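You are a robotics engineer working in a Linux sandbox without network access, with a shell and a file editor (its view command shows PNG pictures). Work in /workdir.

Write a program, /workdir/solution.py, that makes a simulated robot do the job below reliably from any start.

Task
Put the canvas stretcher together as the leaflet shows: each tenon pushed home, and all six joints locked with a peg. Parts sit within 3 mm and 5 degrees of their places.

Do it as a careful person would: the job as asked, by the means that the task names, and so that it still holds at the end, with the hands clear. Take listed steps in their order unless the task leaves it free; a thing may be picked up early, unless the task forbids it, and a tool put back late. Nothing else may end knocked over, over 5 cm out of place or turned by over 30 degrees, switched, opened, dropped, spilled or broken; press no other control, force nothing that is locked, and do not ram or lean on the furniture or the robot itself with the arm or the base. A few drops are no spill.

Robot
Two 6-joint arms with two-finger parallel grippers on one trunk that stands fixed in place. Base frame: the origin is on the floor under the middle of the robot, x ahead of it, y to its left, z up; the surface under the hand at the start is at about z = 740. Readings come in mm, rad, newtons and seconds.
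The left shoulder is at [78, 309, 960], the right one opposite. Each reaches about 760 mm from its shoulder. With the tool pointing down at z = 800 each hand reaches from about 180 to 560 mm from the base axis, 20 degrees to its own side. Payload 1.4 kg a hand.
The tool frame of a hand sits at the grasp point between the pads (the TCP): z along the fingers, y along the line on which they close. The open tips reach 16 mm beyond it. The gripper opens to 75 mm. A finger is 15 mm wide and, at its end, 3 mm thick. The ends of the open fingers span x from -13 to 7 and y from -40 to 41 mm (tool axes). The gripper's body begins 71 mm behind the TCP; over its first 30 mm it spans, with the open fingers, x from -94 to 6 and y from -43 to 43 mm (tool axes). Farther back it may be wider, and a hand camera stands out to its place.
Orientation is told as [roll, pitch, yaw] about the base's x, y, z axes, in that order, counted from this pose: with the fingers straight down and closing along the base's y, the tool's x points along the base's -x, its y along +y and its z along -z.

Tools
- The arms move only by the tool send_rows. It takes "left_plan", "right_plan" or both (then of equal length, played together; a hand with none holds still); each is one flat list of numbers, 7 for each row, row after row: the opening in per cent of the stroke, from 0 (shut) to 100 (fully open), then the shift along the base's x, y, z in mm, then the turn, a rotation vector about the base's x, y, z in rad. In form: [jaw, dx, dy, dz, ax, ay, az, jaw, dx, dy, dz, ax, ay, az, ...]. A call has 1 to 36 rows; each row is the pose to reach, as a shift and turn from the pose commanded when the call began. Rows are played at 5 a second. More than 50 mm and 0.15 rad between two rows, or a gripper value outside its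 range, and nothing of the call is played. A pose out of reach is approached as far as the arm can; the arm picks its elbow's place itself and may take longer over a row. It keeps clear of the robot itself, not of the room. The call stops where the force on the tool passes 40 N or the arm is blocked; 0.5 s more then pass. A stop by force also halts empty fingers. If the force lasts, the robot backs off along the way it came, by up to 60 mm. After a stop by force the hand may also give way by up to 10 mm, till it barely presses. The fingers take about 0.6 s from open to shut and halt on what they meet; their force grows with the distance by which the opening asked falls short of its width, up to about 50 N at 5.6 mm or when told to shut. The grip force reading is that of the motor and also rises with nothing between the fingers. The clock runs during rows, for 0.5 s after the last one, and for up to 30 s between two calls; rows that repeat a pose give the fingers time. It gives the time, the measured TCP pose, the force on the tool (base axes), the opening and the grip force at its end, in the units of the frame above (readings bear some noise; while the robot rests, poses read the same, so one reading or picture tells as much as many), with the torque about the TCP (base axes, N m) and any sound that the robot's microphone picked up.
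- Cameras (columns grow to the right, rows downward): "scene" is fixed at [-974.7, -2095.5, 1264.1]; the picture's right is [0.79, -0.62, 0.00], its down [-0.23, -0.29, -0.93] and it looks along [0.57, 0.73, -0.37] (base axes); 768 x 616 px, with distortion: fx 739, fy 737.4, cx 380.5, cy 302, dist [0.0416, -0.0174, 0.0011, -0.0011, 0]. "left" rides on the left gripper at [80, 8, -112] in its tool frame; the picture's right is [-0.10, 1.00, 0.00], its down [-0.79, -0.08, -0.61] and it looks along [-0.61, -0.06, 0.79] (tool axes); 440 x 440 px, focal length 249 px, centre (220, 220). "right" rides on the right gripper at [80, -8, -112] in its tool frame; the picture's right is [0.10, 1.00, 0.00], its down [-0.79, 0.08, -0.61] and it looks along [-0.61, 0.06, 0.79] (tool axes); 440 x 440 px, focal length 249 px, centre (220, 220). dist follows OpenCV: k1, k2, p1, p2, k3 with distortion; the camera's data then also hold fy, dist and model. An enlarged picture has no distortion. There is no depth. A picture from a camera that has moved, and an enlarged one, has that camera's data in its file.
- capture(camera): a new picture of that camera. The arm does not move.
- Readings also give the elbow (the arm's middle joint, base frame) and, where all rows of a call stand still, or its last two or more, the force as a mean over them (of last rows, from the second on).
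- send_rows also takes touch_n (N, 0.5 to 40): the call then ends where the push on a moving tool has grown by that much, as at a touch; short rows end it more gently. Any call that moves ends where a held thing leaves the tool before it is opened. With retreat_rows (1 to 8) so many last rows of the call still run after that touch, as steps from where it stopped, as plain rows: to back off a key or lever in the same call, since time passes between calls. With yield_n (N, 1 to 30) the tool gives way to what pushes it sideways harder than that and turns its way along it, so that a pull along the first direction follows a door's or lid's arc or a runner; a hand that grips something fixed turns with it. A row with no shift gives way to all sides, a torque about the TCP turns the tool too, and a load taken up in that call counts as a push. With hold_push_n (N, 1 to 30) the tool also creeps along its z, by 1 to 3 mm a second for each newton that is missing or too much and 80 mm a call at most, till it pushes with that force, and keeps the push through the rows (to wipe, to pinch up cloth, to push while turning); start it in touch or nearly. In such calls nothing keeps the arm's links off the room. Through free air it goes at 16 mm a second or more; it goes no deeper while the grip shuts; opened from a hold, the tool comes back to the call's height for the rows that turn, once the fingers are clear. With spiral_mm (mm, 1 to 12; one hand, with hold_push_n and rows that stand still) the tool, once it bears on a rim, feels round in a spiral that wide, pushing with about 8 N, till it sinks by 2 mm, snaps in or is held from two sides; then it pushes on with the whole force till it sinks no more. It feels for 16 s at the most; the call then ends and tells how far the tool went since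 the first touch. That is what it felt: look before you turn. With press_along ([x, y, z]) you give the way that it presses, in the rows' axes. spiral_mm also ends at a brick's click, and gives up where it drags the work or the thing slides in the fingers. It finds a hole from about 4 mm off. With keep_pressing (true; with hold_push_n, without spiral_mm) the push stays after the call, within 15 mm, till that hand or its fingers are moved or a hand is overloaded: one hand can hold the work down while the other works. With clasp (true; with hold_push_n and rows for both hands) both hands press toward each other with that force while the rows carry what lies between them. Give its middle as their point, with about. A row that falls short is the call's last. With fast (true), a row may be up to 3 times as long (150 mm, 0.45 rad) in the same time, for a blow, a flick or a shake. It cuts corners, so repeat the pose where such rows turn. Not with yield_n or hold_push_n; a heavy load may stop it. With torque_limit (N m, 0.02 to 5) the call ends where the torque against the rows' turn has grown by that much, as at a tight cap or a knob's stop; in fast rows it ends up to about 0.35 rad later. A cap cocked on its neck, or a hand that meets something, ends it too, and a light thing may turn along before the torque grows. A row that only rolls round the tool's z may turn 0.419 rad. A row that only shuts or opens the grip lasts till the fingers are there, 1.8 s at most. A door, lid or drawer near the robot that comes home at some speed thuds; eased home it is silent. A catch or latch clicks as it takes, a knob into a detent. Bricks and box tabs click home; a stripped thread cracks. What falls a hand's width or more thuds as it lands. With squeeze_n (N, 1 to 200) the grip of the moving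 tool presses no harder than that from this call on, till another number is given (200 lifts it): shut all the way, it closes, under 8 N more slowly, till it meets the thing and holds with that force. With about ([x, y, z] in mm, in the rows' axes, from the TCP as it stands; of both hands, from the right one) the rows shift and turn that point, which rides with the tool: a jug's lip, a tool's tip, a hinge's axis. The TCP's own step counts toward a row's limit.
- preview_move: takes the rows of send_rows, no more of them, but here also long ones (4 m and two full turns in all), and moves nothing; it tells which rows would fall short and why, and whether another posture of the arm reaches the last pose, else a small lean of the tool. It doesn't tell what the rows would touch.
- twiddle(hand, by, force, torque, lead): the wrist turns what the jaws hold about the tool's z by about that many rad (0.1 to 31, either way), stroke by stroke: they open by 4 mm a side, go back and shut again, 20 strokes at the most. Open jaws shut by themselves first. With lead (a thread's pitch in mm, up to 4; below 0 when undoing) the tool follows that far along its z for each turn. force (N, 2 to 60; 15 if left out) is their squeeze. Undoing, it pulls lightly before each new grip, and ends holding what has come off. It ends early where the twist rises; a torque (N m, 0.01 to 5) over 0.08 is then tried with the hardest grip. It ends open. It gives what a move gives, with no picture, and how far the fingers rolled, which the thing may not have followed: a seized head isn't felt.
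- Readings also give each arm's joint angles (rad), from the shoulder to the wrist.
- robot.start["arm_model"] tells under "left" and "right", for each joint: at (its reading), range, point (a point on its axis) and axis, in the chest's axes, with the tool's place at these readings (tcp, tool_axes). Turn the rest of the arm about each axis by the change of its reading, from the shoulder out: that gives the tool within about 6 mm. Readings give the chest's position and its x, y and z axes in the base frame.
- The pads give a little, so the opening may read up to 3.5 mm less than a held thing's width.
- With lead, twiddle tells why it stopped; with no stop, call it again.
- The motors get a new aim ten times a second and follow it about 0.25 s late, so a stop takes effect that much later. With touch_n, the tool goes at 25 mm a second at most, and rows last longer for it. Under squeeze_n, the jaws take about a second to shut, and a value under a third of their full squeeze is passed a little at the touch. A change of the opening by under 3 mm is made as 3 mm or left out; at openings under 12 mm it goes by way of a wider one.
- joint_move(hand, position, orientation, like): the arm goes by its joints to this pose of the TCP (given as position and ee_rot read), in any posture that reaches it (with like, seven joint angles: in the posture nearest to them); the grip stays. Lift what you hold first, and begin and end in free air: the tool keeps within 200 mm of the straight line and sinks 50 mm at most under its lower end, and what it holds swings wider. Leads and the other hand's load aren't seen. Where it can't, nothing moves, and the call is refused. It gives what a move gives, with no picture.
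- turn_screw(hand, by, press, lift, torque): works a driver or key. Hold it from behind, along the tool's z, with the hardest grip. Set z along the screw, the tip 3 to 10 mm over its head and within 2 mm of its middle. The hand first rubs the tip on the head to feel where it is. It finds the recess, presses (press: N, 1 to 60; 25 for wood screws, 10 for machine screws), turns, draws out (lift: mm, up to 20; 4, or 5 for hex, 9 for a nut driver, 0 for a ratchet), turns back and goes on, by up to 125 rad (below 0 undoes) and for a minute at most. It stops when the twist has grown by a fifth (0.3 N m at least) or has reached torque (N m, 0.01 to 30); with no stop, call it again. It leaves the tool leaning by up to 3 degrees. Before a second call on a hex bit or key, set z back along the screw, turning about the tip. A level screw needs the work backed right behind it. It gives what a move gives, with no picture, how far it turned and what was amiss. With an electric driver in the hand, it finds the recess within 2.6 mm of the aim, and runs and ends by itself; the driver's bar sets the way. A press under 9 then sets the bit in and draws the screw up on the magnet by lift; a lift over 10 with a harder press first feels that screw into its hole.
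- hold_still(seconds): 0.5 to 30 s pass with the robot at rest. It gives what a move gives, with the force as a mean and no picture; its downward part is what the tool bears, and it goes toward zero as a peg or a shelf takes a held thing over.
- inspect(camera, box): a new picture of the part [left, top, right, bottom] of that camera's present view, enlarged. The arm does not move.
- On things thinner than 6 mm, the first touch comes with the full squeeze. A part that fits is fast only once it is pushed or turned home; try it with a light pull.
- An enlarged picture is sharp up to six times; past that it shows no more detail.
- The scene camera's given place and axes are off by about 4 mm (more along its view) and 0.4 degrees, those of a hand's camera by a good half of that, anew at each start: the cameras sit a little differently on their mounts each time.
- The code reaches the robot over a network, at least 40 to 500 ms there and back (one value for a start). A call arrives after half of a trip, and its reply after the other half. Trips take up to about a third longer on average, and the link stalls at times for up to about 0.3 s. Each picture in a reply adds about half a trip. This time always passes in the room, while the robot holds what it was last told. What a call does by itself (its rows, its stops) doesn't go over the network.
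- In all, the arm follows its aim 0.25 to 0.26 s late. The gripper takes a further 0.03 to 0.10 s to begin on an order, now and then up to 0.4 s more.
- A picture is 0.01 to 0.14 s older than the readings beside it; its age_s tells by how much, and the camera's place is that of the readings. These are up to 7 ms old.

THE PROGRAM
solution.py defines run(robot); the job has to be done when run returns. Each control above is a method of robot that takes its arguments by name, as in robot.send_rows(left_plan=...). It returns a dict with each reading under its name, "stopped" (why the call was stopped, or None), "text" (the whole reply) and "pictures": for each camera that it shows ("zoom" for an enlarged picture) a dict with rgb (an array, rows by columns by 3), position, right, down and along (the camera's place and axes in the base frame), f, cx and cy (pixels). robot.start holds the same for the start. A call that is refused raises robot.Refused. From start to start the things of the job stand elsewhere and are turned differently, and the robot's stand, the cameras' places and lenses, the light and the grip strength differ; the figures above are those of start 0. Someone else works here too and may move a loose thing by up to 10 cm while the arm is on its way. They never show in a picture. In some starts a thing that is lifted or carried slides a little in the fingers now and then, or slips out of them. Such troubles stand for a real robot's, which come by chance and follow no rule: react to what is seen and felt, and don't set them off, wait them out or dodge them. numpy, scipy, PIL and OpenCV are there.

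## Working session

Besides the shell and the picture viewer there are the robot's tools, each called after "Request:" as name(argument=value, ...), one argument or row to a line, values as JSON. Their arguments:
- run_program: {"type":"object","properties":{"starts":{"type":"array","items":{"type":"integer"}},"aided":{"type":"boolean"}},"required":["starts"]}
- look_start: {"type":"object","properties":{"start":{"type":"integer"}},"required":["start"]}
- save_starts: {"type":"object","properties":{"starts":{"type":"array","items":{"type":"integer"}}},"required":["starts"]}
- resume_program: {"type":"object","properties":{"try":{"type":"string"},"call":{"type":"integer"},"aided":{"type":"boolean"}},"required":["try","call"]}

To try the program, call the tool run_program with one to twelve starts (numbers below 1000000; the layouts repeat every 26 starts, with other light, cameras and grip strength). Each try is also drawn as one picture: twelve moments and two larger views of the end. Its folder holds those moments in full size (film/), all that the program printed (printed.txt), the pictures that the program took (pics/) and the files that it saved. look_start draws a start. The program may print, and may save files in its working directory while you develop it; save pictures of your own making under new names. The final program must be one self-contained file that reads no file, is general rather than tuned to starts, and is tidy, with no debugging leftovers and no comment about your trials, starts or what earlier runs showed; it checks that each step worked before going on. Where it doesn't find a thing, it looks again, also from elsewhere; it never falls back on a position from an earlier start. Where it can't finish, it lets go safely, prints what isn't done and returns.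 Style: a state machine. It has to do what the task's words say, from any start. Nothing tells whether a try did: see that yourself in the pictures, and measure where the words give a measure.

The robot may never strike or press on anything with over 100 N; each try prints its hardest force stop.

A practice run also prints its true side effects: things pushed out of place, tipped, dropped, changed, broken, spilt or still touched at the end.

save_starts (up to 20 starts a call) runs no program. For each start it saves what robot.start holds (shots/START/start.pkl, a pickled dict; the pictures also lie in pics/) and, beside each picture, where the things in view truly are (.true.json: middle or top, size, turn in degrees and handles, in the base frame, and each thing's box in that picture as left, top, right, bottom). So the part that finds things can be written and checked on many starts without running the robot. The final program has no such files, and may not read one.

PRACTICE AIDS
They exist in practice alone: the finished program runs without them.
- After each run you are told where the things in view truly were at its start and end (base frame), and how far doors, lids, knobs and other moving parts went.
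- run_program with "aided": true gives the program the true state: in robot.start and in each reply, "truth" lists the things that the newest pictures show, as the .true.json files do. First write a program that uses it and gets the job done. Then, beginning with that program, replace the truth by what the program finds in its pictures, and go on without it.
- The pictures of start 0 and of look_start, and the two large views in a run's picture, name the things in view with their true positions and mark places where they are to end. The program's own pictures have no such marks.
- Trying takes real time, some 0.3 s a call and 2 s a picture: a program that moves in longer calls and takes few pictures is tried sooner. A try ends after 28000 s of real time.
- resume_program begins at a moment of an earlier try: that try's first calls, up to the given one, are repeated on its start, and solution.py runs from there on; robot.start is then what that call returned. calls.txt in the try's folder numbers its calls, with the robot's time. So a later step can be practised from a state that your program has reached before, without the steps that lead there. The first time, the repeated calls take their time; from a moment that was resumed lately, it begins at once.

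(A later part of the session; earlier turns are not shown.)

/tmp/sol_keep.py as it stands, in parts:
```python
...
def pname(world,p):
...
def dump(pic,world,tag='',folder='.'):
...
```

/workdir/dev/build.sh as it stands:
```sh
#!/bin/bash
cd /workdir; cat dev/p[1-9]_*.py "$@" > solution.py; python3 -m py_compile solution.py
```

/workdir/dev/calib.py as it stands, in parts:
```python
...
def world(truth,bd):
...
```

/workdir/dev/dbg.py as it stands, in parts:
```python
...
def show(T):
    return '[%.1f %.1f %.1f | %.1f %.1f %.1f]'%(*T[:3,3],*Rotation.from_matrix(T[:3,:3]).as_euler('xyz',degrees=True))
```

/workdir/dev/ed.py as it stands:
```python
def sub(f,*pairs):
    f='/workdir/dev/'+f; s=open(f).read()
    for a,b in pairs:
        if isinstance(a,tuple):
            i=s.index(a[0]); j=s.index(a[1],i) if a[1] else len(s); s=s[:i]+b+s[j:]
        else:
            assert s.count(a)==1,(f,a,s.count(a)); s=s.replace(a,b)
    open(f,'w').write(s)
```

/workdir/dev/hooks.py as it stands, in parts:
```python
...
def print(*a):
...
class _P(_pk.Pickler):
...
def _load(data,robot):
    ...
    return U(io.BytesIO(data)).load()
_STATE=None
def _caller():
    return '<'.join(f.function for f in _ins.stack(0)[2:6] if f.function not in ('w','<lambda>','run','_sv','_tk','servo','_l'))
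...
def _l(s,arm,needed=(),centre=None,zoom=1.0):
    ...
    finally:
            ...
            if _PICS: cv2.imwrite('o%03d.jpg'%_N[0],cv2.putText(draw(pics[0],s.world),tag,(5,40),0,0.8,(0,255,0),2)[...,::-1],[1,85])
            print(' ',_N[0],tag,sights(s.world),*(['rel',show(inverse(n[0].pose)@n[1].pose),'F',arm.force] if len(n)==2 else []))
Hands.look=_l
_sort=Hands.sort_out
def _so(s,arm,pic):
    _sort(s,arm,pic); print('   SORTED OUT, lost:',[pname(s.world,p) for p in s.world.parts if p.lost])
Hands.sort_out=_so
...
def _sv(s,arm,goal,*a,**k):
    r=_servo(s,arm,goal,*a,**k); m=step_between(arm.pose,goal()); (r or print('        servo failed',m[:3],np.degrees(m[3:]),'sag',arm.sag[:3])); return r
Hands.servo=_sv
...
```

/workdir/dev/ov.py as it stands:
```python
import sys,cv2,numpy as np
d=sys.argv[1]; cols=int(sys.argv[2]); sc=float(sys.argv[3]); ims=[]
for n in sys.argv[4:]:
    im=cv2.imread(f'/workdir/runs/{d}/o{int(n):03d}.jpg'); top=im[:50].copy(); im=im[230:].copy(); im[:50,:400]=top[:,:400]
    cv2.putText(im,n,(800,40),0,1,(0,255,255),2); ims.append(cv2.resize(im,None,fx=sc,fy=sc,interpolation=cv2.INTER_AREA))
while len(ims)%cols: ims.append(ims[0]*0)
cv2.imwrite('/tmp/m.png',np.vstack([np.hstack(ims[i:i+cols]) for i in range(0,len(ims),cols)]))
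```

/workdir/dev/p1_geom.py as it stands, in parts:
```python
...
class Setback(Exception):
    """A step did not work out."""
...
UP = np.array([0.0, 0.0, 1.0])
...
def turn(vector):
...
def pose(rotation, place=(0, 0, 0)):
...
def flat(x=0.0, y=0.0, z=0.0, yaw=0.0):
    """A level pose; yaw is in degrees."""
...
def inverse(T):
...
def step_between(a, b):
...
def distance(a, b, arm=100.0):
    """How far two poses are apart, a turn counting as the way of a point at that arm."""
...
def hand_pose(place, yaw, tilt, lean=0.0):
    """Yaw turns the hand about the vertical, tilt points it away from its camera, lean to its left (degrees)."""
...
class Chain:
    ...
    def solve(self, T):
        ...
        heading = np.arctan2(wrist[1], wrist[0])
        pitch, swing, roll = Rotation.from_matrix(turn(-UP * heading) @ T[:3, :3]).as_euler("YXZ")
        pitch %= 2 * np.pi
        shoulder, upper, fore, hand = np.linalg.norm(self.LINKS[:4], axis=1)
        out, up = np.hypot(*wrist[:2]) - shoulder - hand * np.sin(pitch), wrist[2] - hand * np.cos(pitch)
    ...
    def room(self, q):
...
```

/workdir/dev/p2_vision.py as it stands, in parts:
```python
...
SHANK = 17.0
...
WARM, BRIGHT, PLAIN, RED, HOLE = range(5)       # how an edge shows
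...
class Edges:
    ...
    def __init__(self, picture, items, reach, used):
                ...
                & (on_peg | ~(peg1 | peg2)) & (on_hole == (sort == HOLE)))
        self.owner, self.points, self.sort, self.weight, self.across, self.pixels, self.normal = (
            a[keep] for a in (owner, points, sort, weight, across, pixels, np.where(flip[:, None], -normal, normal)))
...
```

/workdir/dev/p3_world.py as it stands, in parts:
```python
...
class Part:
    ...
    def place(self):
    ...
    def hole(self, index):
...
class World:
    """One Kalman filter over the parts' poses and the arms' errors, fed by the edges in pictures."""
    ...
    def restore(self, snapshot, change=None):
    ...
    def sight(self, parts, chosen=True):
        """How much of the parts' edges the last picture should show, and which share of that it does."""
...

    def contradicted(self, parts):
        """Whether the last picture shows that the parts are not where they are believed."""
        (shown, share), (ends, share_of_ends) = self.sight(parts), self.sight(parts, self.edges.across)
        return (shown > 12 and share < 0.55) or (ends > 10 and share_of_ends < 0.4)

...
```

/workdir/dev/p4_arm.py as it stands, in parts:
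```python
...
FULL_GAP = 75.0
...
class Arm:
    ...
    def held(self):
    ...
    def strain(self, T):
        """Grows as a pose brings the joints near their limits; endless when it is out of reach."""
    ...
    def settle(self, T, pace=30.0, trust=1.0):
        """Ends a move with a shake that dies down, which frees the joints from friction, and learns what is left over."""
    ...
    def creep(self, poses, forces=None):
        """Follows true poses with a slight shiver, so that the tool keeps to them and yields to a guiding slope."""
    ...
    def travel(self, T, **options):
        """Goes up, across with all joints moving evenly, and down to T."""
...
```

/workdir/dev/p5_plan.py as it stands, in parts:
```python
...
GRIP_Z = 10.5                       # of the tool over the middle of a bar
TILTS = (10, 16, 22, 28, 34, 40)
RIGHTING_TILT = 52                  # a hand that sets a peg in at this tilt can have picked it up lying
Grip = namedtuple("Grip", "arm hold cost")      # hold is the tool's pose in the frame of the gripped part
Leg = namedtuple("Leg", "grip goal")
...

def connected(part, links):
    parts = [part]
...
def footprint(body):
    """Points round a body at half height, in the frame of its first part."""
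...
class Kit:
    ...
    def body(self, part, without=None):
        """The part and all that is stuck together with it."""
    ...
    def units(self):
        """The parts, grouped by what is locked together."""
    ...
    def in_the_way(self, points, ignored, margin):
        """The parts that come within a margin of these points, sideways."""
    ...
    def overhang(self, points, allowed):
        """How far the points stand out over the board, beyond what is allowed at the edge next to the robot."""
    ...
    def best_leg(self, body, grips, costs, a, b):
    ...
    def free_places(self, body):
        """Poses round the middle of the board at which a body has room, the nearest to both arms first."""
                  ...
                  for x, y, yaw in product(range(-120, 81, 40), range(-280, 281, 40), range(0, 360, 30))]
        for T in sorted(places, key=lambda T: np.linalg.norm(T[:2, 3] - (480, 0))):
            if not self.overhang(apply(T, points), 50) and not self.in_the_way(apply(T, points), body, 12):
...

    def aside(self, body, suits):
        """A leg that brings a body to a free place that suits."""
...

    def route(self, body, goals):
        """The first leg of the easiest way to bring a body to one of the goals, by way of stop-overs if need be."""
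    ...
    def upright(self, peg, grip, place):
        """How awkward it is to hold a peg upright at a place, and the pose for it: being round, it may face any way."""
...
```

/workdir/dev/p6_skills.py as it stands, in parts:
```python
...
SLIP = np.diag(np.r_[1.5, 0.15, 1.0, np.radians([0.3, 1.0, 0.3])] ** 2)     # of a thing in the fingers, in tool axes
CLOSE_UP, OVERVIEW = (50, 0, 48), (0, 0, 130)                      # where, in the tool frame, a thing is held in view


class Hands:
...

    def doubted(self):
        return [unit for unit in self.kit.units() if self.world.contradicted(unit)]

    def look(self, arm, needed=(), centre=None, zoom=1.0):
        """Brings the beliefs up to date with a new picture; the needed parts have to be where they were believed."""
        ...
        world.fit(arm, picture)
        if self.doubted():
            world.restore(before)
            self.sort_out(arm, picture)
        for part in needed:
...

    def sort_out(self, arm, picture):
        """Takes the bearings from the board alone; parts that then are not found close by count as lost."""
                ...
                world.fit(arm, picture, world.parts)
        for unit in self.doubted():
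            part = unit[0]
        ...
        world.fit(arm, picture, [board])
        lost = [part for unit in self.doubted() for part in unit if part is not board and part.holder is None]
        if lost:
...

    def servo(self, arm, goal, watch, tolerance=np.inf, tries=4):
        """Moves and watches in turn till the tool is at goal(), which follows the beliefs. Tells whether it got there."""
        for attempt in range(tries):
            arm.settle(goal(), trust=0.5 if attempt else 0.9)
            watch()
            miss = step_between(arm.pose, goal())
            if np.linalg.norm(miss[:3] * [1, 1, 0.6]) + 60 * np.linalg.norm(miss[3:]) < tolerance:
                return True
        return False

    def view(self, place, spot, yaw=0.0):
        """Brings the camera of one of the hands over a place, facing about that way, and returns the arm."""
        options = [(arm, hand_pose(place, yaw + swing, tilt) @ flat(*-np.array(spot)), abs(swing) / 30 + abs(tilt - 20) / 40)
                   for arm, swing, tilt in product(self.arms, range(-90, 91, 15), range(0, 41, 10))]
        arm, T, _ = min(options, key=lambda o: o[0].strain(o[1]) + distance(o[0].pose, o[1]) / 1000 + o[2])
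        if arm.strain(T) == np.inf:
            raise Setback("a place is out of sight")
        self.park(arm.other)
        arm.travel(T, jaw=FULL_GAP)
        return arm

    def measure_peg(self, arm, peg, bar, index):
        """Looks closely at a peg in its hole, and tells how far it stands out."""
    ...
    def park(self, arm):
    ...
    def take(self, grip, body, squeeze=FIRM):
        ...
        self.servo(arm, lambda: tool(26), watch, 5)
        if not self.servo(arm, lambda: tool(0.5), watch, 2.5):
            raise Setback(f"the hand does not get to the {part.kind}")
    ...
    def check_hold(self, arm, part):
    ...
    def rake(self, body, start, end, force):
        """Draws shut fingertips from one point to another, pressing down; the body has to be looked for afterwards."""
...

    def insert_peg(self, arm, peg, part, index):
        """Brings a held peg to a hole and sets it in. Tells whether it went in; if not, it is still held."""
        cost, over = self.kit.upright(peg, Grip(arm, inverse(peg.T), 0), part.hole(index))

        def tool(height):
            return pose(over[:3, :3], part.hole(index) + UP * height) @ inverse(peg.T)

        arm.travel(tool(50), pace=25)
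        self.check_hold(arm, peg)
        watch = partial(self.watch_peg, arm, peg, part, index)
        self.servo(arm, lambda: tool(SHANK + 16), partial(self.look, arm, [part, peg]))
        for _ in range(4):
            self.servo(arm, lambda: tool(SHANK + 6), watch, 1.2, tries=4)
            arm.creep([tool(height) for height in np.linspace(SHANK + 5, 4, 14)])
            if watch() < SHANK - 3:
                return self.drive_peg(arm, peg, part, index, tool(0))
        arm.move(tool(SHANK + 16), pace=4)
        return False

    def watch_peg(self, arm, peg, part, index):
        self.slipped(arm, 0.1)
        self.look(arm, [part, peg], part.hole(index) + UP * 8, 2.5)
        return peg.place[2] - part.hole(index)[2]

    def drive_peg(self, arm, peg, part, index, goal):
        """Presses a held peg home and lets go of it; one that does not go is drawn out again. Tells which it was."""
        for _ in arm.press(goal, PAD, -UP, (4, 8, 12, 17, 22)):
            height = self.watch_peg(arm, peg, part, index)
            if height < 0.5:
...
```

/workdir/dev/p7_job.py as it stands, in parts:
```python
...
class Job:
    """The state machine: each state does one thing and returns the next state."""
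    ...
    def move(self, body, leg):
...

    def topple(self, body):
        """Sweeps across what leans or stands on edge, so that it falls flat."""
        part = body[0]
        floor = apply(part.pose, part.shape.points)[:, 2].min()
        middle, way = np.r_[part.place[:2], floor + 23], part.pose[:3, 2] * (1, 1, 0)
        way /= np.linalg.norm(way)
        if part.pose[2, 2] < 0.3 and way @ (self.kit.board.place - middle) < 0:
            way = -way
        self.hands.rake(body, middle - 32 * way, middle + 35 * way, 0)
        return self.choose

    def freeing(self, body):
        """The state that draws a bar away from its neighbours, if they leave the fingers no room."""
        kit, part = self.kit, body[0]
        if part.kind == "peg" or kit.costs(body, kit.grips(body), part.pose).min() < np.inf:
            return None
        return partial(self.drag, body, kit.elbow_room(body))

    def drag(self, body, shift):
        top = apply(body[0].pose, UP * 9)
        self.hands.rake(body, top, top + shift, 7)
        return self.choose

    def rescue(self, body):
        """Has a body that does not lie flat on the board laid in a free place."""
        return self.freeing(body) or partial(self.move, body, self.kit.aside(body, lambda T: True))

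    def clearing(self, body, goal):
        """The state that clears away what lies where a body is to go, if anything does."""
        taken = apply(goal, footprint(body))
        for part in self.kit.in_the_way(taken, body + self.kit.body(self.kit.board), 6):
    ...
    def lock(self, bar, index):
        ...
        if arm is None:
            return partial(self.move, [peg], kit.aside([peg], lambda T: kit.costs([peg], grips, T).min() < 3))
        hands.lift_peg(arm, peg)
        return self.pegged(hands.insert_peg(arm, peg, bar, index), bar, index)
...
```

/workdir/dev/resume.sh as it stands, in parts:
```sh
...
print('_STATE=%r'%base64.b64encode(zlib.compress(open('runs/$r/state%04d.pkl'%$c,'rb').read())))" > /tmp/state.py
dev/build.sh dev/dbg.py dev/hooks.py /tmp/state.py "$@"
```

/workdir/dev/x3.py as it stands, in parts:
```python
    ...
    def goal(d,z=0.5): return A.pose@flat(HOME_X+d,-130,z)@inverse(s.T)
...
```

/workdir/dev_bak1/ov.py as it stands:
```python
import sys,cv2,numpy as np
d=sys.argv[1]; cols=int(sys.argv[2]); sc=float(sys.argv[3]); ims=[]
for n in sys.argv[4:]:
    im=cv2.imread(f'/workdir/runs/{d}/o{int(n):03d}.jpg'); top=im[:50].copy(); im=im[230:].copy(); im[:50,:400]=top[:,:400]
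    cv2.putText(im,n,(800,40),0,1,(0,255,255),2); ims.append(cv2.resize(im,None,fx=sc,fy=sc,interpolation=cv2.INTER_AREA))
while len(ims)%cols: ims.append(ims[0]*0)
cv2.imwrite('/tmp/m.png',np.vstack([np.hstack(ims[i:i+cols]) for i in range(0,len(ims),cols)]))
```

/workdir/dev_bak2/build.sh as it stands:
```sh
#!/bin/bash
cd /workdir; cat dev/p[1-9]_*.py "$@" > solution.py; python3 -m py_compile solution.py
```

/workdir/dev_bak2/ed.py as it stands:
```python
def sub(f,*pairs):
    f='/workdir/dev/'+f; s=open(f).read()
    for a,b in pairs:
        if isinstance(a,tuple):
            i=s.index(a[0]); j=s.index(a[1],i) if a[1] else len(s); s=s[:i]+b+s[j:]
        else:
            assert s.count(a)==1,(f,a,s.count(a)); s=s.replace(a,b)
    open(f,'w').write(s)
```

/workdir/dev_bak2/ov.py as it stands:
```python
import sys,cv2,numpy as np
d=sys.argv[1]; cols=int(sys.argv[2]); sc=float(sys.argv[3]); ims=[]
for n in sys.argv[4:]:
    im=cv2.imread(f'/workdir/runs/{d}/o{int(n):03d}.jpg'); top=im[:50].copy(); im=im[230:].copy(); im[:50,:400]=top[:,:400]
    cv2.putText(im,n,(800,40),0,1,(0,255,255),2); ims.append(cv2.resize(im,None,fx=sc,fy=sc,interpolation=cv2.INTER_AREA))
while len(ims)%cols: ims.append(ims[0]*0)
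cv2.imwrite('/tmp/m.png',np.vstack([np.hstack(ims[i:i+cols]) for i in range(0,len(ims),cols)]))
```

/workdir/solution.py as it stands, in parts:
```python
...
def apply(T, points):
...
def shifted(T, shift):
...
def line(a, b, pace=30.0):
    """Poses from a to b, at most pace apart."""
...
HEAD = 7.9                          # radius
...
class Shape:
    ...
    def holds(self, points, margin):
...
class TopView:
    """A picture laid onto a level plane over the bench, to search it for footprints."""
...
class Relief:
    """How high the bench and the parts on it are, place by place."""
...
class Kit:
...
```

```bash
cd /workdir; awk '/== call 417 /,/== call 461 /' runs/030_start3/log.txt | cut -c1-150 | tail -14;  awk '/== call 500 /,/== call 522 /' runs/030_start3/log.txt | cut -c1-150 | head -24
```

```text
  187 R watch_peg<insert_peg bd0:90/0.99(49/1.0) p11:40/0.93(12/0.8) rel [125.6 -389.9 43.8 | -179.6 -89.6 179.3] F [-10.    1.4   0.8]
  188 R watch_peg<insert_peg bd0:94/0.99(51/1.0) p11:40/1.00(12/1.0) rel [124.2 -390.9 41.3 | 21.5 -89.7 -22.1] F [ 5.8 -0.1  0.2]
  189 R watch_peg<insert_peg bd0:86/0.99(41/1.0) p11:40/0.88(12/0.6) rel [123.4 -389.7 38.1 | 9.3 -89.6 -9.9] F [-7.3  0.   0.4]
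        servo failed [ 1.53 -0.31  2.81] [-0.07 -0.4  -0.  ] sag [ 0.8  -0.28  1.39]
  190 R watch_peg<insert_peg<rack_peg<free bd0:92/0.98(49/1.0) p11:39/0.98(12/0.9) rel [132.1 -386.8 36.3 | 171.6 -88.1 -171.8] F [ 7.2 -0.1  2. ]
  191 R watch_peg<insert_peg bd0:91/1.00(49/1.0) p11:39/0.88(12/0.6) rel [125.3 -389.9 42.1 | -164.6 -89.8 164.0] F [ 2.8 -0.7 -0.1]
  192 R watch_peg<insert_peg<rack_peg<free bd0:80/0.98(35/1.0) p11:40/0.88(12/0.6) rel [124.5 -389.5 35.0 | 58.6 -89.8 -59.0] F [1.9 0.  2.7]
  193 R watch_peg<insert_peg bd0:87/0.99(43/1.0) p11:39/0.88(12/0.6) rel [124.0 -389.7 38.2 | 7.8 -89.5 -8.6] F [ 2.7  0.5 -0.2]
  194 R watch_peg<insert_peg bd0:91/0.99(49/1.0) p11:40/0.98(12/0.9) rel [125.8 -389.8 43.6 | -142.2 -89.7 141.8] F [1.9 0.1 0.4]
  195 R watch_peg<insert_peg bd0:91/0.99(49/1.0) p11:40/0.88(12/0.6) rel [125.8 -389.0 42.3 | -176.6 -89.8 176.1] F [ 2.  -0.2  0. ]
  196 R watch_peg<insert_peg bd0:89/0.99(45/1.0) p11:40/0.90(12/0.7) rel [123.8 -390.6 39.1 | 13.3 -89.8 -13.9] F [ 4.8 -1.3 -0.5]
        servo failed [1.17 0.6  1.88] [-0.05 -0.19 -0.01] sag [ 0.72 -0.74  1.62]
  197 R watch_peg<insert_peg<rack_peg<free bd0:92/0.96(49/0.9) p11:40/0.90(12/0.7) rel [129.8 -386.2 36.2 | 149.5 -88.5 -149.5] F [-4.5 -0.6  2.8]
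== call 461 t 888 choose L1[433.7 -2.1 761.0 | -0.0 0.0 -89.4] gaps 0.3 -2.4 -0.9 pegs - - -
== call 500 t 962 choose L1[433.5 -3.2 761.0 | -0.0 0.0 -89.6] gaps 0.5 -0.6 0.7 pegs - - -
== call 500 t 962 lock L1[433.5 -3.2 761.0 | -0.0 0.0 -89.6] 2
     take p11 right [17.8 0.0 9.1 | 180.0 -50.0 180.0]
   SORTED OUT, lost: []
  214 R take<take_peg<lock p11:18/0.65(4/0.0)
   SORTED OUT, lost: ['p11']
  215 R take 
Setback: the peg is not where it was
== call 505 t 974 recover
== call 506 t 976 choose L1[433.5 -3.2 761.0 | -0.0 0.0 -89.6] gaps 0.5 -0.6 0.7 pegs - - -
== call 506 t 976 seek p11+0[676.9 -318.4 778.3 | 20.9 -90.0 -20.9]
  216 R search<seek 
     found p11 [684.7 -318.3 770.5 | -150.5 -89.2 149.3] 35 1.00
== call 509 t 978 choose L1[433.4 -3.2 761.0 | -0.0 0.0 -89.6] gaps 0.5 -0.6 0.9 pegs - - -
== call 509 t 978 lock L1[433.4 -3.2 761.0 | -0.0 0.0 -89.6] 2
     take p11 right [17.8 0.0 9.1 | 180.0 -50.0 180.0]
  217 R take<take_peg<lock p11:17/1.00(6/1.0)
  218 R take p11:17/1.00(5/1.0)
  219 R take p11:17/1.00(5/1.0)
  220 R take p11:18/1.00(5/1.0)
  221 R take p11:18/0.99(6/1.0)
  222 R take p11:18/1.00(5/1.0)
        servo failed [-1.41 -0.56 -1.66] [ 0.07 -0.15  1.43] sag [0. 0. 0.]
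Setback: the hand does not get to the peg
```

```bash
cd /workdir; python3 - <<'E'
import sys; sys.path.insert(0,'dev')
from ed import sub
sub('p1_geom.py',('''        pitch, swing, roll = Rotation.from_matrix(turn(-UP * heading) @ T[:3, :3]).as_euler("YXZ")
        pitch %= 2 * np.pi
''','''        R = turn(-UP * heading) @ T[:3, :3]
        pitch = np.arctan2(R[0, 2], R[2, 2]) % (2 * np.pi)
        swing, roll = np.arctan2(-R[1, 2], np.hypot(*R[1, :2])), np.arctan2(R[1, 0], R[1, 1])
'''))
sub('p2_vision.py',('''        self.owner, self.points, self.sort, self.weight, self.across''','''        across &= sort != BRIGHT
        self.owner, self.points, self.sort, self.weight, self.across'''))
sub('p3_world.py',('''    def contradicted(self, parts):
        """Whether the last picture shows that the parts are not where they are believed."""''','''    def contradicted(self, parts, least=12):
        """Whether the last picture, by at least that much of their edges, shows that parts are not where believed."""'''),
('return (shown > 12 and share < 0.55) or (ends > 10 and share_of_ends < 0.4)','return (shown > least and share < 0.55) or (ends > 0.6 * least + 3 and share_of_ends < 0.4)'))
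sub('p6_skills.py',
('''CLOSE_UP, OVERVIEW = (50, 0, 48), (0, 0, 130)                      # where, in the tool frame, a thing is held in view
''','''CLOSE_UP, OVERVIEW, AFAR = (50, 0, 48), (0, 0, 130), (-190, 0, 270)         # where a thing is held in view, in the tool frame
'''),
('''    def doubted(self):
        return [unit for unit in self.kit.units() if self.world.contradicted(unit)]
''','''    def doubted(self, needed):
        """The units that the last picture speaks against; a glimpse is enough only for those that are needed."""
        return [unit for unit in self.kit.units() if self.world.contradicted(unit, 12 if set(unit) & set(needed) else 35)]
'''),
('''        if self.doubted():
            world.restore(before)
            self.sort_out(arm, picture)''','''        if self.doubted(needed):
            world.restore(before)
            self.sort_out(arm, picture, needed)'''),
('def sort_out(self, arm, picture):','def sort_out(self, arm, picture, needed):'),
('        for unit in self.doubted():','        for unit in self.doubted(needed):'),
('for unit in self.doubted() for part','for unit in self.doubted(needed) for part'),
(('    def servo(self','    def measure_peg'),'''    def servo(self, arm, goal, watch, tolerance=np.inf, tries=4):
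        """Moves and watches in turn till the tool is at goal(), which follows the beliefs. Tells how far off it ends."""
        for attempt in range(tries):
            arm.settle(goal(), trust=0.5 if attempt else 0.9)
            watch()
            step = step_between(arm.pose, goal())
            miss = np.linalg.norm(step[:3] * [1, 1, 0.6]) + 60 * np.linalg.norm(step[3:])
            if miss < tolerance:
                break
        return miss

    def view(self, place, spot, yaw=0.0):
        """Brings the camera of one of the hands over a place, facing about that way, and returns the arm."""
        arm, T = viewpoint(self.arms, place, spot, yaw, 90)
        if arm is None:
            raise Setback("a place is out of sight")
        self.park(arm.other)
        arm.travel(T, jaw=FULL_GAP)
        return arm

'''),
('if not self.servo(arm, lambda: tool(0.5), watch, 2.5):','if self.servo(arm, lambda: tool(0.5), watch, 2.5) > 4:'),
(('    def insert_peg(','    def watch_peg'),'''    def insert_peg(self, arm, peg, part, index):
        """Sets a held peg into a hole, with the other hand watching from the side. Tells whether it went in."""
        _, over = self.kit.upright(peg, Grip(arm, inverse(peg.T), 0), part.hole(index))
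        eye, lookout = viewpoint([arm.other], part.hole(index), AFAR, 75 * arm.sign, 30)

        def tool(height):
            return pose(over[:3, :3], part.hole(index) + UP * height) @ inverse(peg.T)

        def watch():
            self.watch_peg(arm, peg, part, index)
            if eye:
                self.look(eye, [], part.hole(index) + UP * 12, 6)

        arm.travel(tool(50), pace=25)
        if eye:
            eye.travel(lookout, jaw=FULL_GAP)
            self.look(eye)
        self.check_hold(arm, peg)
        self.servo(arm, lambda: tool(SHANK + 16), watch)
        for _ in range(4):
            self.servo(arm, lambda: tool(SHANK + 6), watch, 1.2, tries=4)
            arm.creep([tool(height) for height in np.linspace(SHANK + 5, 4, 14)])
            if self.watch_peg(arm, peg, part, index) < SHANK - 3:
                return self.drive_peg(arm, peg, part, index, tool(0))
        arm.move(tool(SHANK + 16), pace=4)
        return False

'''))
sub('p5_plan.py',('''def connected(part, links):''','''def viewpoint(arms, place, spot, yaw, swing):
    """The arm and the pose that most easily show a place at a spot of the view, facing within a swing of the yaw."""
    options = [(arm, hand_pose(place, yaw + aside, tilt) @ flat(0.6 * back, 0, -0.8 * back) @ flat(*-np.array(spot)),
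                abs(aside) / 30 + abs(tilt - 20) / 40 + back / 40)
               for arm, aside, tilt, back in product(arms, range(-swing, swing + 1, 15), range(0, 41, 10), (0, 40, 80))]
    arm, T, _ = min(options, key=lambda o: o[0].strain(o[1]) + distance(o[0].pose, o[1]) / 1000 + o[2])
    return (arm, T) if arm.strain(T) < np.inf else (None, None)


def connected(part, links):'''))
sub('hooks.py',('''def _so(s,arm,pic):
    _sort(s,arm,pic);''','''def _so(s,arm,pic,needed):
    _sort(s,arm,pic,needed);'''),
("(r or print('        servo failed'","(r<(a[1] if len(a)>1 else 1e9) or print('        servo failed'"),
("*(['rel',show(inverse(n[0].pose)@n[1].pose),'F',arm.force] if len(n)==2 else []))","*(['rel',show(inverse(n[0].pose)@n[1].pose),'F',arm.force] if len(n)==2 else ['EYE',show(inverse(_LN[0].pose)@_LN[1].pose),'%d/%.2f'%s.world.sight([_LN[1]])] if zoom==6 and _LN else []))\n            if len(n)==2: _LN[:]=n"),
("_STATE=None\n","_STATE=None; _LN=[]\nimport warnings; warnings.filterwarnings('ignore',message='Gimbal')\n"))
sub('dbg.py',("""    return '[%.1f %.1f %.1f | %.1f %.1f %.1f]'""","""    if T[2,0]>0.97: return '[%.1f %.1f %.1f ^ %.1f %.1f]'%(*T[:3,3],*np.degrees(T[:2,0]))
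    return '[%.1f %.1f %.1f | %.1f %.1f %.1f]'"""))
E
dev/build.sh dev/dbg.py dev/hooks.py; python3 dev/lint.py; cat dev/resume.sh; ls runs/030_start3/state*|tr '\n' ' ' | sed 's/runs.030_start3.state//g'
```

```text
undefined {'_tweak'}
used once ['persistent_load', 'persistent_id', '__getattr__']
attrs? ['BytesIO', 'Pickler', 'Unpickler', '_replace', 'as_euler', 'as_matrix', 'as_rotvec', 'b64decode', 'capture', 'choice', 'decompress', 'default_rng', 'filterwarnings', 'format_exc', 'from_euler', 'from_matrix', 'function', 'hold', 'query', 'send_rows', 'stop']
long [988, 1883, 1920, 1921, 1930, 1944, 1947, 1951, 1974, 1978] lines 1992
#!/bin/bash
# usage: resume.sh RUN CALL [extra files]
cd /workdir; r=$1; c=$2; shift 2
python3 -c "
import base64,zlib
print('_STATE=%r'%base64.b64encode(zlib.compress(open('runs/$r/state%04d.pkl'%$c,'rb').read())))" > /tmp/state.py
dev/build.sh dev/dbg.py dev/hooks.py /tmp/state.py "$@"
0014.pkl 0034.pkl 0045.pkl 0047.pkl 0066.pkl 0085.pkl 0123.pkl 0143.pkl 0184.pkl 0190.pkl 0192.pkl 0211.pkl 0250.pkl 0253.pkl 0257.pkl 0261.pkl 0333.pkl 0365.pkl 0368.pkl 0372.pkl 0461.pkl 0493.pkl 0496.pkl 0500.pkl 0506.pkl 0509.pkl 0522.pkl 0565.pkl 0567.pkl 0570.pkl 0595.pkl 0598.pkl 0625.pkl 0629.pkl 0649.pkl 0671.pkl 0681.pkl 0683.pkl 0702.pkl 0722.pkl 0766.pkl 0770.pkl 0774.pkl 0804.pkl 0807.pkl 0832.pkl 0835.pkl 0864.pkl 0868.pkl 0871.pkl 
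```

```bash
cd /workdir; cat > dev/x7.py <<'E'

# stress: forced drops in the whole job
P_PEG, P_BAR, MOST = 0.75, 0.0, 6
_rng=None; _fuse=[None]; _drops=[0]; _k=[0]; _JOB=[None]
NAMES={'long bar':'long stretcher bar','short bar':'short stretcher bar','brace':'narrow cross brace','peg':'locking peg'}
def _truth(job,part):
    th=_TRUTH.get('last') or []
    th=th['things'] if isinstance(th,dict) else th
    bd=[t for t in th if 'board' in t['name']]
    off=np.r_[job.kit.board.place[:2]-np.array(bd[0]['centre'][:2]),0] if bd else np.zeros(3)
    c=[t for t in th if t['name']==NAMES[part.kind]]
    if not c: return None
    t=min(c,key=lambda t:np.linalg.norm(np.array(t['centre'])+off-part.place))
    return (np.array(t['centre'])+off).round(1).tolist(),t['yaw'],t['tilt']
_take2=Hands.take
def _tk2(s,grip,body,*a):
    global _rng
    if _rng is None: _rng=np.random.default_rng(int(abs(grip.arm.place[0]*1e6)))
    _fuse[0]=None
    _take2(s,grip,body,*a)
    peg=body[0].kind=='peg'
    if not a and _drops[0]<MOST and _rng.random()<(P_PEG if peg else P_BAR)*(0.25 if peg and not body[0].standing else 1):
        _fuse[0]=int(_rng.choice([1,2,2,2,3,4] if peg else [0,1,1,1,1,2]))
Hands.take=_tk2
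_play=Arm.play
def _pl(s,aims,**k):
    if s.held and _fuse[0] is not None:
        _fuse[0]-=1
        if _fuse[0]<0:
            _fuse[0]=None; _drops[0]+=1; part=s.held[0]
            n=int(_rng.integers(1,max(2,min(len(aims),34)-1)))
            s.jaw=0
            rows=[(0,T) for T in aims[:n]]+[(min(75,s.gap+14),T) for T in aims[n:n+2]]
            s.robot.send_rows(**{s.side+'_plan':[float(v) for j,T in rows for v in (100*j/75,*step_between(s.aim,T))]})
            s.aim=rows[-1][1]; _play(s,[s.aim]*5)
            print('X drop',pname(s.world,part),show(part.pose),'gap',s.gap)
            raise Setback('forced drop')
    return _play(s,aims,**k)
Arm.play=_pl
_ff2=World.find_fallen
def _f4(s,parts,views,doubt):
    if doubt==25:
        _k[0]+=1
        with open('fallen%d.pkl'%_k[0],'wb') as f: _P(f).dump((s,parts,views,_TRUTH.get('last')))
        print('  fallen%d'%_k[0],'truth',_truth(_JOB[0],parts[0]))
    return _ff2(s,parts,views,doubt)
World.find_fallen=_f4
_seek=Job.seek
def _sk(s,unit):
    _JOB[0]=s; n=_seek(s,unit)
    print('X  seek',pname(s.world,unit[0]),'LOST' if unit[0].lost else show(unit[0].pose),_truth(s,unit[0]) or '')
    return n
Job.seek=_sk
E
dev/resume.sh 030_start3 261 dev/x7.py
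```

```text
(no output)
```

Request:
resume_program(
  try="030_start3",
  call=261,
  aided=true,
)

```text
start 3: the program ran to its end; ended at 570 s after 31 calls; force stops 0; side effects: none; picture: runs/031_start3/film.png
truly, at the start (base frame, mm): long stretcher bar middle [440.0, 63.0, 761.0], turned -91.0 degrees; long stretcher bar middle [559.0, 316.0, 761.0], turned 179.0 degrees; short stretcher bar middle [551.0, -164.0, 761.0], turned -91.0 degrees; short stretcher bar middle [549.0, -249.0, 761.0], turned -91.0 degrees; narrow cross brace middle [561.0, 406.0, 761.0], turned -91.0 degrees; locking peg middle [423.0, -327.0, 768.0], turned -91.0 degrees; locking peg middle [473.0, -328.0, 768.0], turned -91.0 degrees; locking peg middle [523.0, -329.0, 768.0], turned -91.0 degrees; locking peg middle [573.0, -330.0, 768.0], turned -91.0 degrees; locking peg middle [623.0, -330.0, 768.0], turned -91.0 degrees; locking peg middle [673.0, -331.0, 768.0], turned -91.0 degrees
truly, at the end (base frame, mm): long stretcher bar middle [428.0, -9.0, 761.0], turned -91.0 degrees; long stretcher bar middle [559.0, 316.0, 761.0], turned 179.0 degrees; short stretcher bar middle [531.0, 119.0, 761.0], turned 89.0 degrees; short stretcher bar middle [526.0, -141.0, 761.0], turned -91.0 degrees; narrow cross brace middle [528.0, -12.0, 761.0], turned -91.0 degrees; locking peg middle [423.0, -327.0, 768.0], turned -91.0 degrees; locking peg middle [473.0, -328.0, 768.0], turned -91.0 degrees; locking peg middle [523.0, -329.0, 768.0], turned -91.0 degrees; locking peg middle [573.0, -330.0, 768.0], turned -91.0 degrees; locking peg middle [623.0, -330.0, 768.0], turned -91.0 degrees; locking peg middle [540.0, -174.0, 760.0], turned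 -76.0 degrees; stretcher work board middle [555.0, 61.0, 755.0], turned -91.0 degrees
275 X drop p11 [525.8 -158.3 826.2 ^ 1.3 0.1] gap 0.0
275 Setback: forced drop
279 X  seek p11 [524.5 -171.9 766.5 | -18.4 88.5 -19.1] ([517.7, -171.4, 767.0], -110.0, 180)
291 X  seek p11 [546.9 -164.3 760.7 | -0.2 -0.4 -164.0] ([541.6, -164.9, 760.0], -76.0, 90)
291 Setback: no way to put the peg aside
291 Setback: no way to put the peg aside
291 Setback: no way to put the peg aside
291 Setback: no way to put the peg aside
291 Setback: no way to put the peg aside
291 Setback: no way to put the peg aside
291 Setback: no way to put the peg aside
292 Not done: 6 joints have no peg pressed home, and 3 of them are not kno
```

```bash
cd /workdir; head -40 runs/031_start3/log.txt | cut -c1-170; ls runs/031_start3/o*.jpg | tr '\n' ' ' | sed 's/runs.031_start3.//g'; python3 dev/ov.py 031_start3 3 0.55 $(ls runs/031_start3/o*.jpg | sed -E 's/.*o([0-9]+).jpg/\1/' | tail -6)
```

```text
== call 261 t 0 choose L1[431.2 -3.7 761.0 | -0.0 0.0 -89.9] gaps 0.3 0.5 0.8 pegs - - -
== call 261 t 0 lock L1[431.2 -3.7 761.0 | -0.0 0.0 -89.9] 2
     take p11 right [17.8 0.0 9.1 | 180.0 -50.0 180.0]
  110 R take<_tk2<take_peg p11:17/1.00(6/1.0)
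  111 R take p11:17/1.00(5/1.0)
  112 R take p11:14/1.00(4/1.0)
  113 R take<_tk2<take_peg 
     gap 14.5 in hand [17.7 0.9 9.8 | 179.9 -50.0 -179.7]
  114 R check_hold<_c<lift_peg<lock p11:14/1.00(4/1.0)
X drop p11 [525.8 -158.3 826.2 ^ 1.3 0.1] gap 0.0
Setback: forced drop
== call 275 t 534 recover
== call 275 t 534 choose L1[431.6 -3.6 761.0 | -0.0 0.0 -89.9] gaps 0.3 0.5 0.8 pegs - - -
== call 275 t 534 seek p11+0[525.8 -158.3 759.9 | 0.0 0.0 3.1]
  115 R search<seek<_sk 
     found p11 [524.5 -171.9 766.5 | -18.4 88.5 -19.1] 40 0.98
X  seek p11 [524.5 -171.9 766.5 | -18.4 88.5 -19.1] ([517.7, -171.4, 767.0], -110.0, 180)
== call 279 t 536 choose L1[432.2 -3.3 761.0 | -0.0 0.0 -89.8] gaps 0.2 0.4 0.9 pegs - - -
== call 279 t 536 topple p11+0[524.5 -171.9 766.5 | -18.4 88.5 -19.1]
  116 R rake<topple 
  117 R rake<topple 
== call 287 t 555 choose L1[432.1 -3.2 761.0 | -0.0 0.0 -90.0] gaps -0.1 0.5 1.1 pegs - - -
== call 287 t 555 seek p11+0[558.0 -172.4 759.9 | -0.0 0.0 -16.8]
  118 R search<seek<_sk 
     found p11 [546.9 -164.3 760.7 | -0.2 -0.4 -164.0] 52 1.00
X  seek p11 [546.9 -164.3 760.7 | -0.2 -0.4 -164.0] ([541.6, -164.9, 760.0], -76.0, 90)
== call 291 t 558 choose L1[432.2 -2.6 761.0 | -0.0 0.0 -90.0] gaps -0.3 0.4 1.1 pegs - - -
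== call 291 t 558 lock L1[432.2 -2.6 761.0 | -0.0 0.0 -90.0] 2
Setback: no way to put the peg aside
== call 291 t 558 recover
== call 291 t 558 choose L1[432.2 -2.6 761.0 | -0.0 0.0 -90.0] gaps -0.3 0.4 1.1 pegs - - -
== call 291 t 558 lock L1[432.2 -2.6 761.0 | -0.0 0.0 -90.0] 2
Setback: no way to put the peg aside
== call 291 t 558 recover
== call 291 t 558 choose L1[432.2 -2.6 761.0 | -0.0 0.0 -90.0] gaps -0.3 0.4 1.1 pegs - - -
== call 291 t 558 lock L1[432.2 -2.6 761.0 | -0.0 0.0 -90.0] 2
Setback: no way to put the peg aside
== call 291 t 558 recover
== call 291 t 558 choose L1[432.2 -2.6 761.0 | -0.0 0.0 -90.0] gaps -0.3 0.4 1.1 pegs - - -
== call 291 t 558 lock L1[432.2 -2.6 761.0 | -0.0 0.0 -90.0] 2
o110.jpg o111.jpg o112.jpg o113.jpg o114.jpg o115.jpg o116.jpg o117.jpg o118.jpg 
```

View /tmp/m.png

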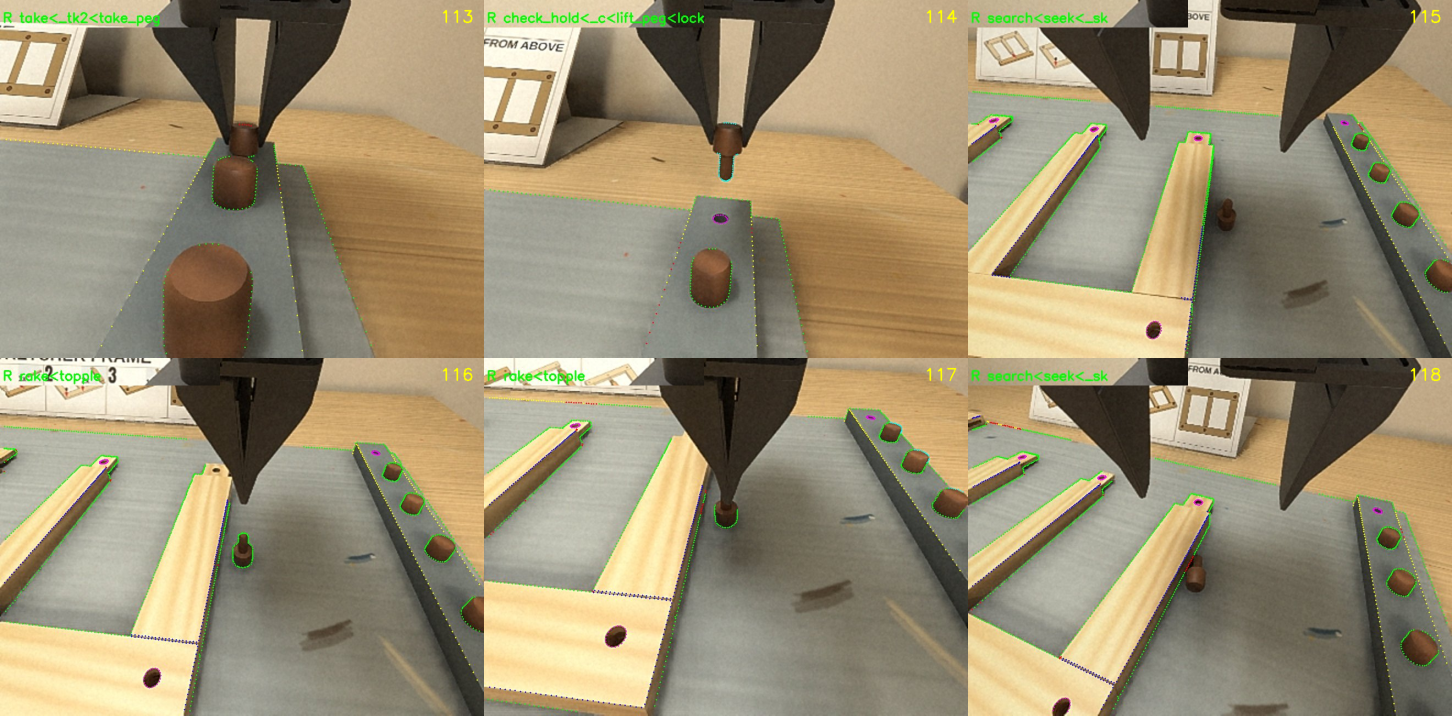

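```bash
cd /workdir; dev/build.sh dev/dbg.py dev/hooks.py; cat > dev/pegmap.py <<'E'
import sys,os,builtins,time
sys.path.insert(0,'/workdir'); os.chdir('/tmp')
import solution as S
from solution import *
print=builtins.print
class R: start={}; Refused=Exception
job,*_=S._load(open('/workdir/runs/030_start3/state%s.pkl'%sys.argv[1],'rb').read(),R())
kit,world=job.kit,job.world
rng=np.random.default_rng(0)
peg=kit.body(kit.board)[-1]
others=[p for p in world.parts if p is not peg]
relief=Relief(others)
im=cv2.cvtColor(((relief.heights-735)*5).clip(0,255).astype(np.uint8),cv2.COLOR_GRAY2BGR); im=cv2.resize(im,None,fx=6,fy=6,interpolation=cv2.INTER_NEAREST)
bar=min(kit.longs,key=lambda b:b.place[0])
res=Counter(); t0=time.time()
N=int(sys.argv[2])
while sum(res.values())<N:
    a=kit.board.hole(rng.integers(6)); i=rng.integers(3); b=bar.hole(i)
    p=a+(b-a)*np.clip(rng.uniform(-0.25,1.35),0,1)+rng.normal(0,22,3)
    T=flat(p[0],p[1],0,rng.uniform(0,360))
    z=relief.under(apply(T,[(7,0,0)]))[0]; T=shifted(T,UP*(z+HEAD))
    pts=apply(T,peg.shape.points)
    if any(o.shape.holds(apply(inverse(o.pose),pts),-0.5).any() for o in others): continue
    peg.T=T
    grips=kit.peg_grips(peg,b)
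    if kit.costs([peg],grips,T).min()<np.inf: r='direct'
    elif kit.costs([peg],kit.grips([peg]),T).min()==np.inf: r='nogrip'
    else:
        try: kit.aside([peg],lambda T: kit.costs([peg],grips,T).min()<3); r='leg'
        except Setback: r='noleg'
    res[r]+=1
    px=lambda q:(int((q[1]-TopView.YS[0])*2),int((q[0]-TopView.XS[0])*2))
    c={'direct':(0,200,0),'leg':(255,150,0),'nogrip':(0,0,255),'noleg':(255,0,255)}[r]
    cv2.line(im,px(apply(T,(-17,0,0))),px(apply(T,(7,0,0))),c,2); cv2.circle(im,px(apply(T,(7,0,0))),7,c,-1)
print(res,time.time()-t0)
cv2.imwrite('/tmp/m.png',im[280:1120,420:1740][::-1,::-1])
E
timeout 550 python3 dev/pegmap.py 0261 120
```

```text
Counter({'leg': 93, 'direct': 17, 'nogrip': 5, 'noleg': 5}) 49.42960047721863
```

View /tmp/m.png

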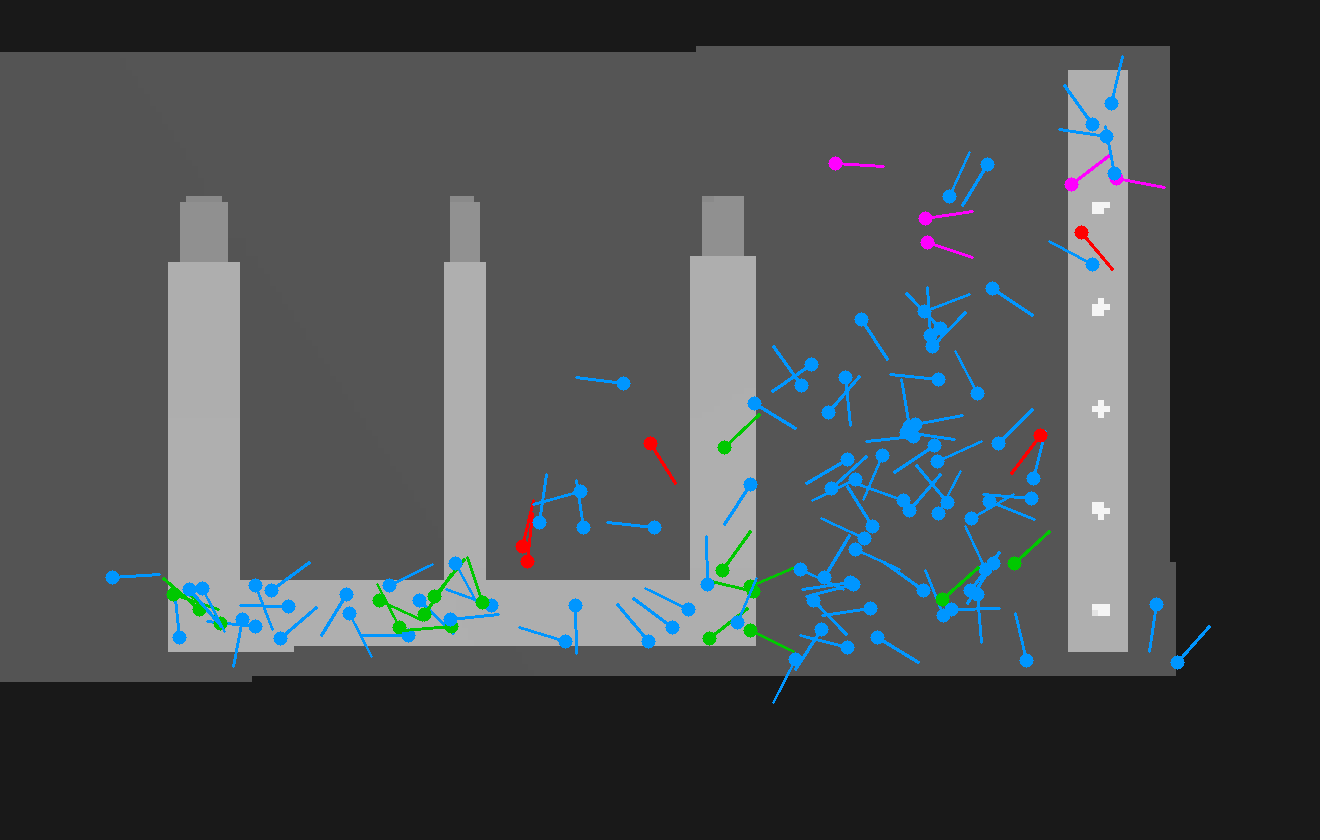

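```bash
cd /workdir; python3 - <<'E'
import sys; sys.path.insert(0,'dev')
from ed import sub
sub('p5_plan.py',(('    def aside(self','    def route(self'),'''    def aside(self, body, *tests):
        """A leg that brings a body to a free place; the place passes the earliest of the tests that any can."""
        here, grips = body[0].pose, self.grips(body)
        at_start, least, leg = self.costs(body, grips, here), np.inf, None
        for test in tests if at_start.min() < np.inf else ():
            for T in filter(test, self.free_places(body)):
                cost, grip = self.best_leg(body, grips, at_start + self.costs(body, grips, T), here, T)
                if cost < least - 0.2:
                    least, leg = cost, Leg(grip, T)
                if least < at_start.min() + 2:
                    break
            if leg:
                return leg
        raise Setback(f"no way to put the {body[0].kind} aside")

    def elbow_room(self, body):
        """For a body that lies too close to others for the fingers: the shift that helps most."""
        points, peg = apply(body[0].pose, footprint(body)), body[0].kind == "peg"

        def crowding(shift):
            near = sum(len(self.in_the_way(piece + shift, body, margin))
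                       for piece in np.array_split(points, 8) for margin in (0, 7, 14, 21))
            remote = np.linalg.norm((body[0].place + shift)[:2] - MIDDLE)
            return near + remote / 100 + (0 if peg else self.overhang(points + shift, 50))

        return min(((body[0].level @ flat(yaw=yaw))[:3, 1] * way
                    for yaw in range(0, 360, 45 if peg else 180) for way in (16, 28)), key=crowding)

'''),('np.linalg.norm(T[:2, 3] - (480, 0))','np.linalg.norm(T[:2, 3] - MIDDLE)'),
('TILTS = (','MIDDLE = (480, 0)                   # both arms reach well round here\nTILTS = ('))
sub('p7_job.py',(('    def topple(self','    def clearing(self'),'''    def topple(self, body):
        """Sweeps across what leans or stands on edge, so that it falls flat."""
        part = body[0]
        floor = apply(part.pose, part.shape.points)[:, 2].min()
        middle = np.r_[part.place[:2], floor + 23]
        way = self.kit.elbow_room(body) if part.pose[2, 2] < 0.3 else part.pose[:3, 2] * (1, 1, 0)
        way /= np.linalg.norm(way)
        self.hands.rake(body, middle - 32 * way, middle + 35 * way, 0)
        return self.choose

    def freeing(self, body):
        """The state that draws a body away from its neighbours, if they leave the fingers no room."""
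        if self.kit.costs(body, self.kit.grips(body), body[0].pose).min() < np.inf:
            return None
        return partial(self.drag, body, self.kit.elbow_room(body))

    def drag(self, body, shift):
        """Draws a bar along by its top, a peg by the near slope of its head."""
        if body[0].kind == "peg":
            start, force = apply(body[0].pose, (7, 0, 5)) - 4 * shift / np.linalg.norm(shift), 1
        else:
            start, force = apply(body[0].pose, UP * 9), 6
        self.hands.rake(body, start, start + shift, force)
        return self.choose

    def rescue(self, body):
        """Has a body that does not lie flat on the board laid in a free place."""
        return self.freeing(body) or partial(self.move, body, self.kit.aside(body, None))

'''),
('''            return partial(self.move, [peg], kit.aside([peg], lambda T: kit.costs([peg], grips, T).min() < 3))
''','''            return self.freeing([peg]) or partial(self.move, [peg], kit.aside(
                [peg], lambda T: kit.costs([peg], grips, T).min() < 3, lambda T: distance(T, peg.pose, 0) > 30))
'''),('self.kit.aside(body, None)','self.kit.aside(body, lambda T: True)'))
E
dev/resume.sh 030_start3 261 dev/x7.py
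```

```text
(no output)
```

Request:
resume_program(
  try="030_start3",
  call=261,
  aided=true,
)

```text
start 3: the program ran to its end; ended at 951 s after 230 calls; force stops 1, the hardest at 41 N; side effects: none; picture: runs/032_start3/film.png
truly, at the start (base frame, mm): long stretcher bar middle [440.0, 63.0, 761.0], turned -91.0 degrees; long stretcher bar middle [559.0, 316.0, 761.0], turned 179.0 degrees; short stretcher bar middle [551.0, -164.0, 761.0], turned -91.0 degrees; short stretcher bar middle [549.0, -249.0, 761.0], turned -91.0 degrees; narrow cross brace middle [561.0, 406.0, 761.0], turned -91.0 degrees; locking peg middle [423.0, -327.0, 768.0], turned -91.0 degrees; locking peg middle [473.0, -328.0, 768.0], turned -91.0 degrees; locking peg middle [523.0, -329.0, 768.0], turned -91.0 degrees; locking peg middle [573.0, -330.0, 768.0], turned -91.0 degrees; locking peg middle [623.0, -330.0, 768.0], turned -91.0 degrees; locking peg middle [673.0, -331.0, 768.0], turned -91.0 degrees
truly, at the end (base frame, mm): long stretcher bar middle [430.0, -9.0, 761.0], turned -91.0 degrees; long stretcher bar middle [560.0, 316.0, 761.0], turned 179.0 degrees; short stretcher bar middle [532.0, 120.0, 761.0], turned 89.0 degrees; short stretcher bar middle [527.0, -141.0, 761.0], turned -91.0 degrees; narrow cross brace middle [530.0, -11.0, 761.0], turned -91.0 degrees; locking peg middle [425.0, -327.0, 768.0], turned -91.0 degrees; locking peg middle [476.0, -327.0, 768.0], turned -116.0 degrees; locking peg middle [525.0, -328.0, 768.0], turned -82.0 degrees; locking peg middle [575.0, -328.0, 768.0], turned -90.0 degrees; locking peg middle [515.0, -210.0, 760.0], turned 5.0 degrees; locking peg middle [536.0, -215.0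, 760.0], turned -179.0 degrees; stretcher work board middle [556.0, 61.0, 755.0], turned -91.0 degrees
275 X drop p11 [525.0 -158.2 824.7 ^ 1.4 0.2] gap 0.0
275 Setback: forced drop
278 X  seek p11 [523.3 -171.2 760.0 | 0.0 -7.8 178.4] ([510.4, -170.4, 767.0], -100.0, 180)
289 X  seek p11 [516.7 -171.9 765.9 | -26.3 89.5 -21.7] ([509.0, -171.5, 767.0], -121.0, 180)
300 X  seek p11 [495.6 -182.9 760.4 | -0.2 1.0 27.3] ([488.1, -182.1, 760.0], -63.0, 90)
371 Setback: the hand does not get to the peg
379 Setback: the peg is not where it was
383 X  seek p11 [543.0 -209.4 759.1 | -0.2 -0.2 -88.5] ([536.7, -206.6, 760.0], -179.0, 90)
401 Setback: the hand does not get to the peg
413 Setback: stopped in row 3 (right hand): the force on the tool passed its limit 
427 X drop p10 [631.2 -328.1 811.3 ^ 0.3 -0.4] gap 0.0
427 Setback: forced drop
430 X  seek p10 [606.2 -326.4 779.0 | 0.1 -0.6 138.0] ([598.3, -328.0, 778.0], 46.0, 90)
481 Setback: the hand does not get to the peg
489 Setback: the peg is not where it was
491 Not done: 6 joints have no peg pressed home, and 3 of them are not kno
```

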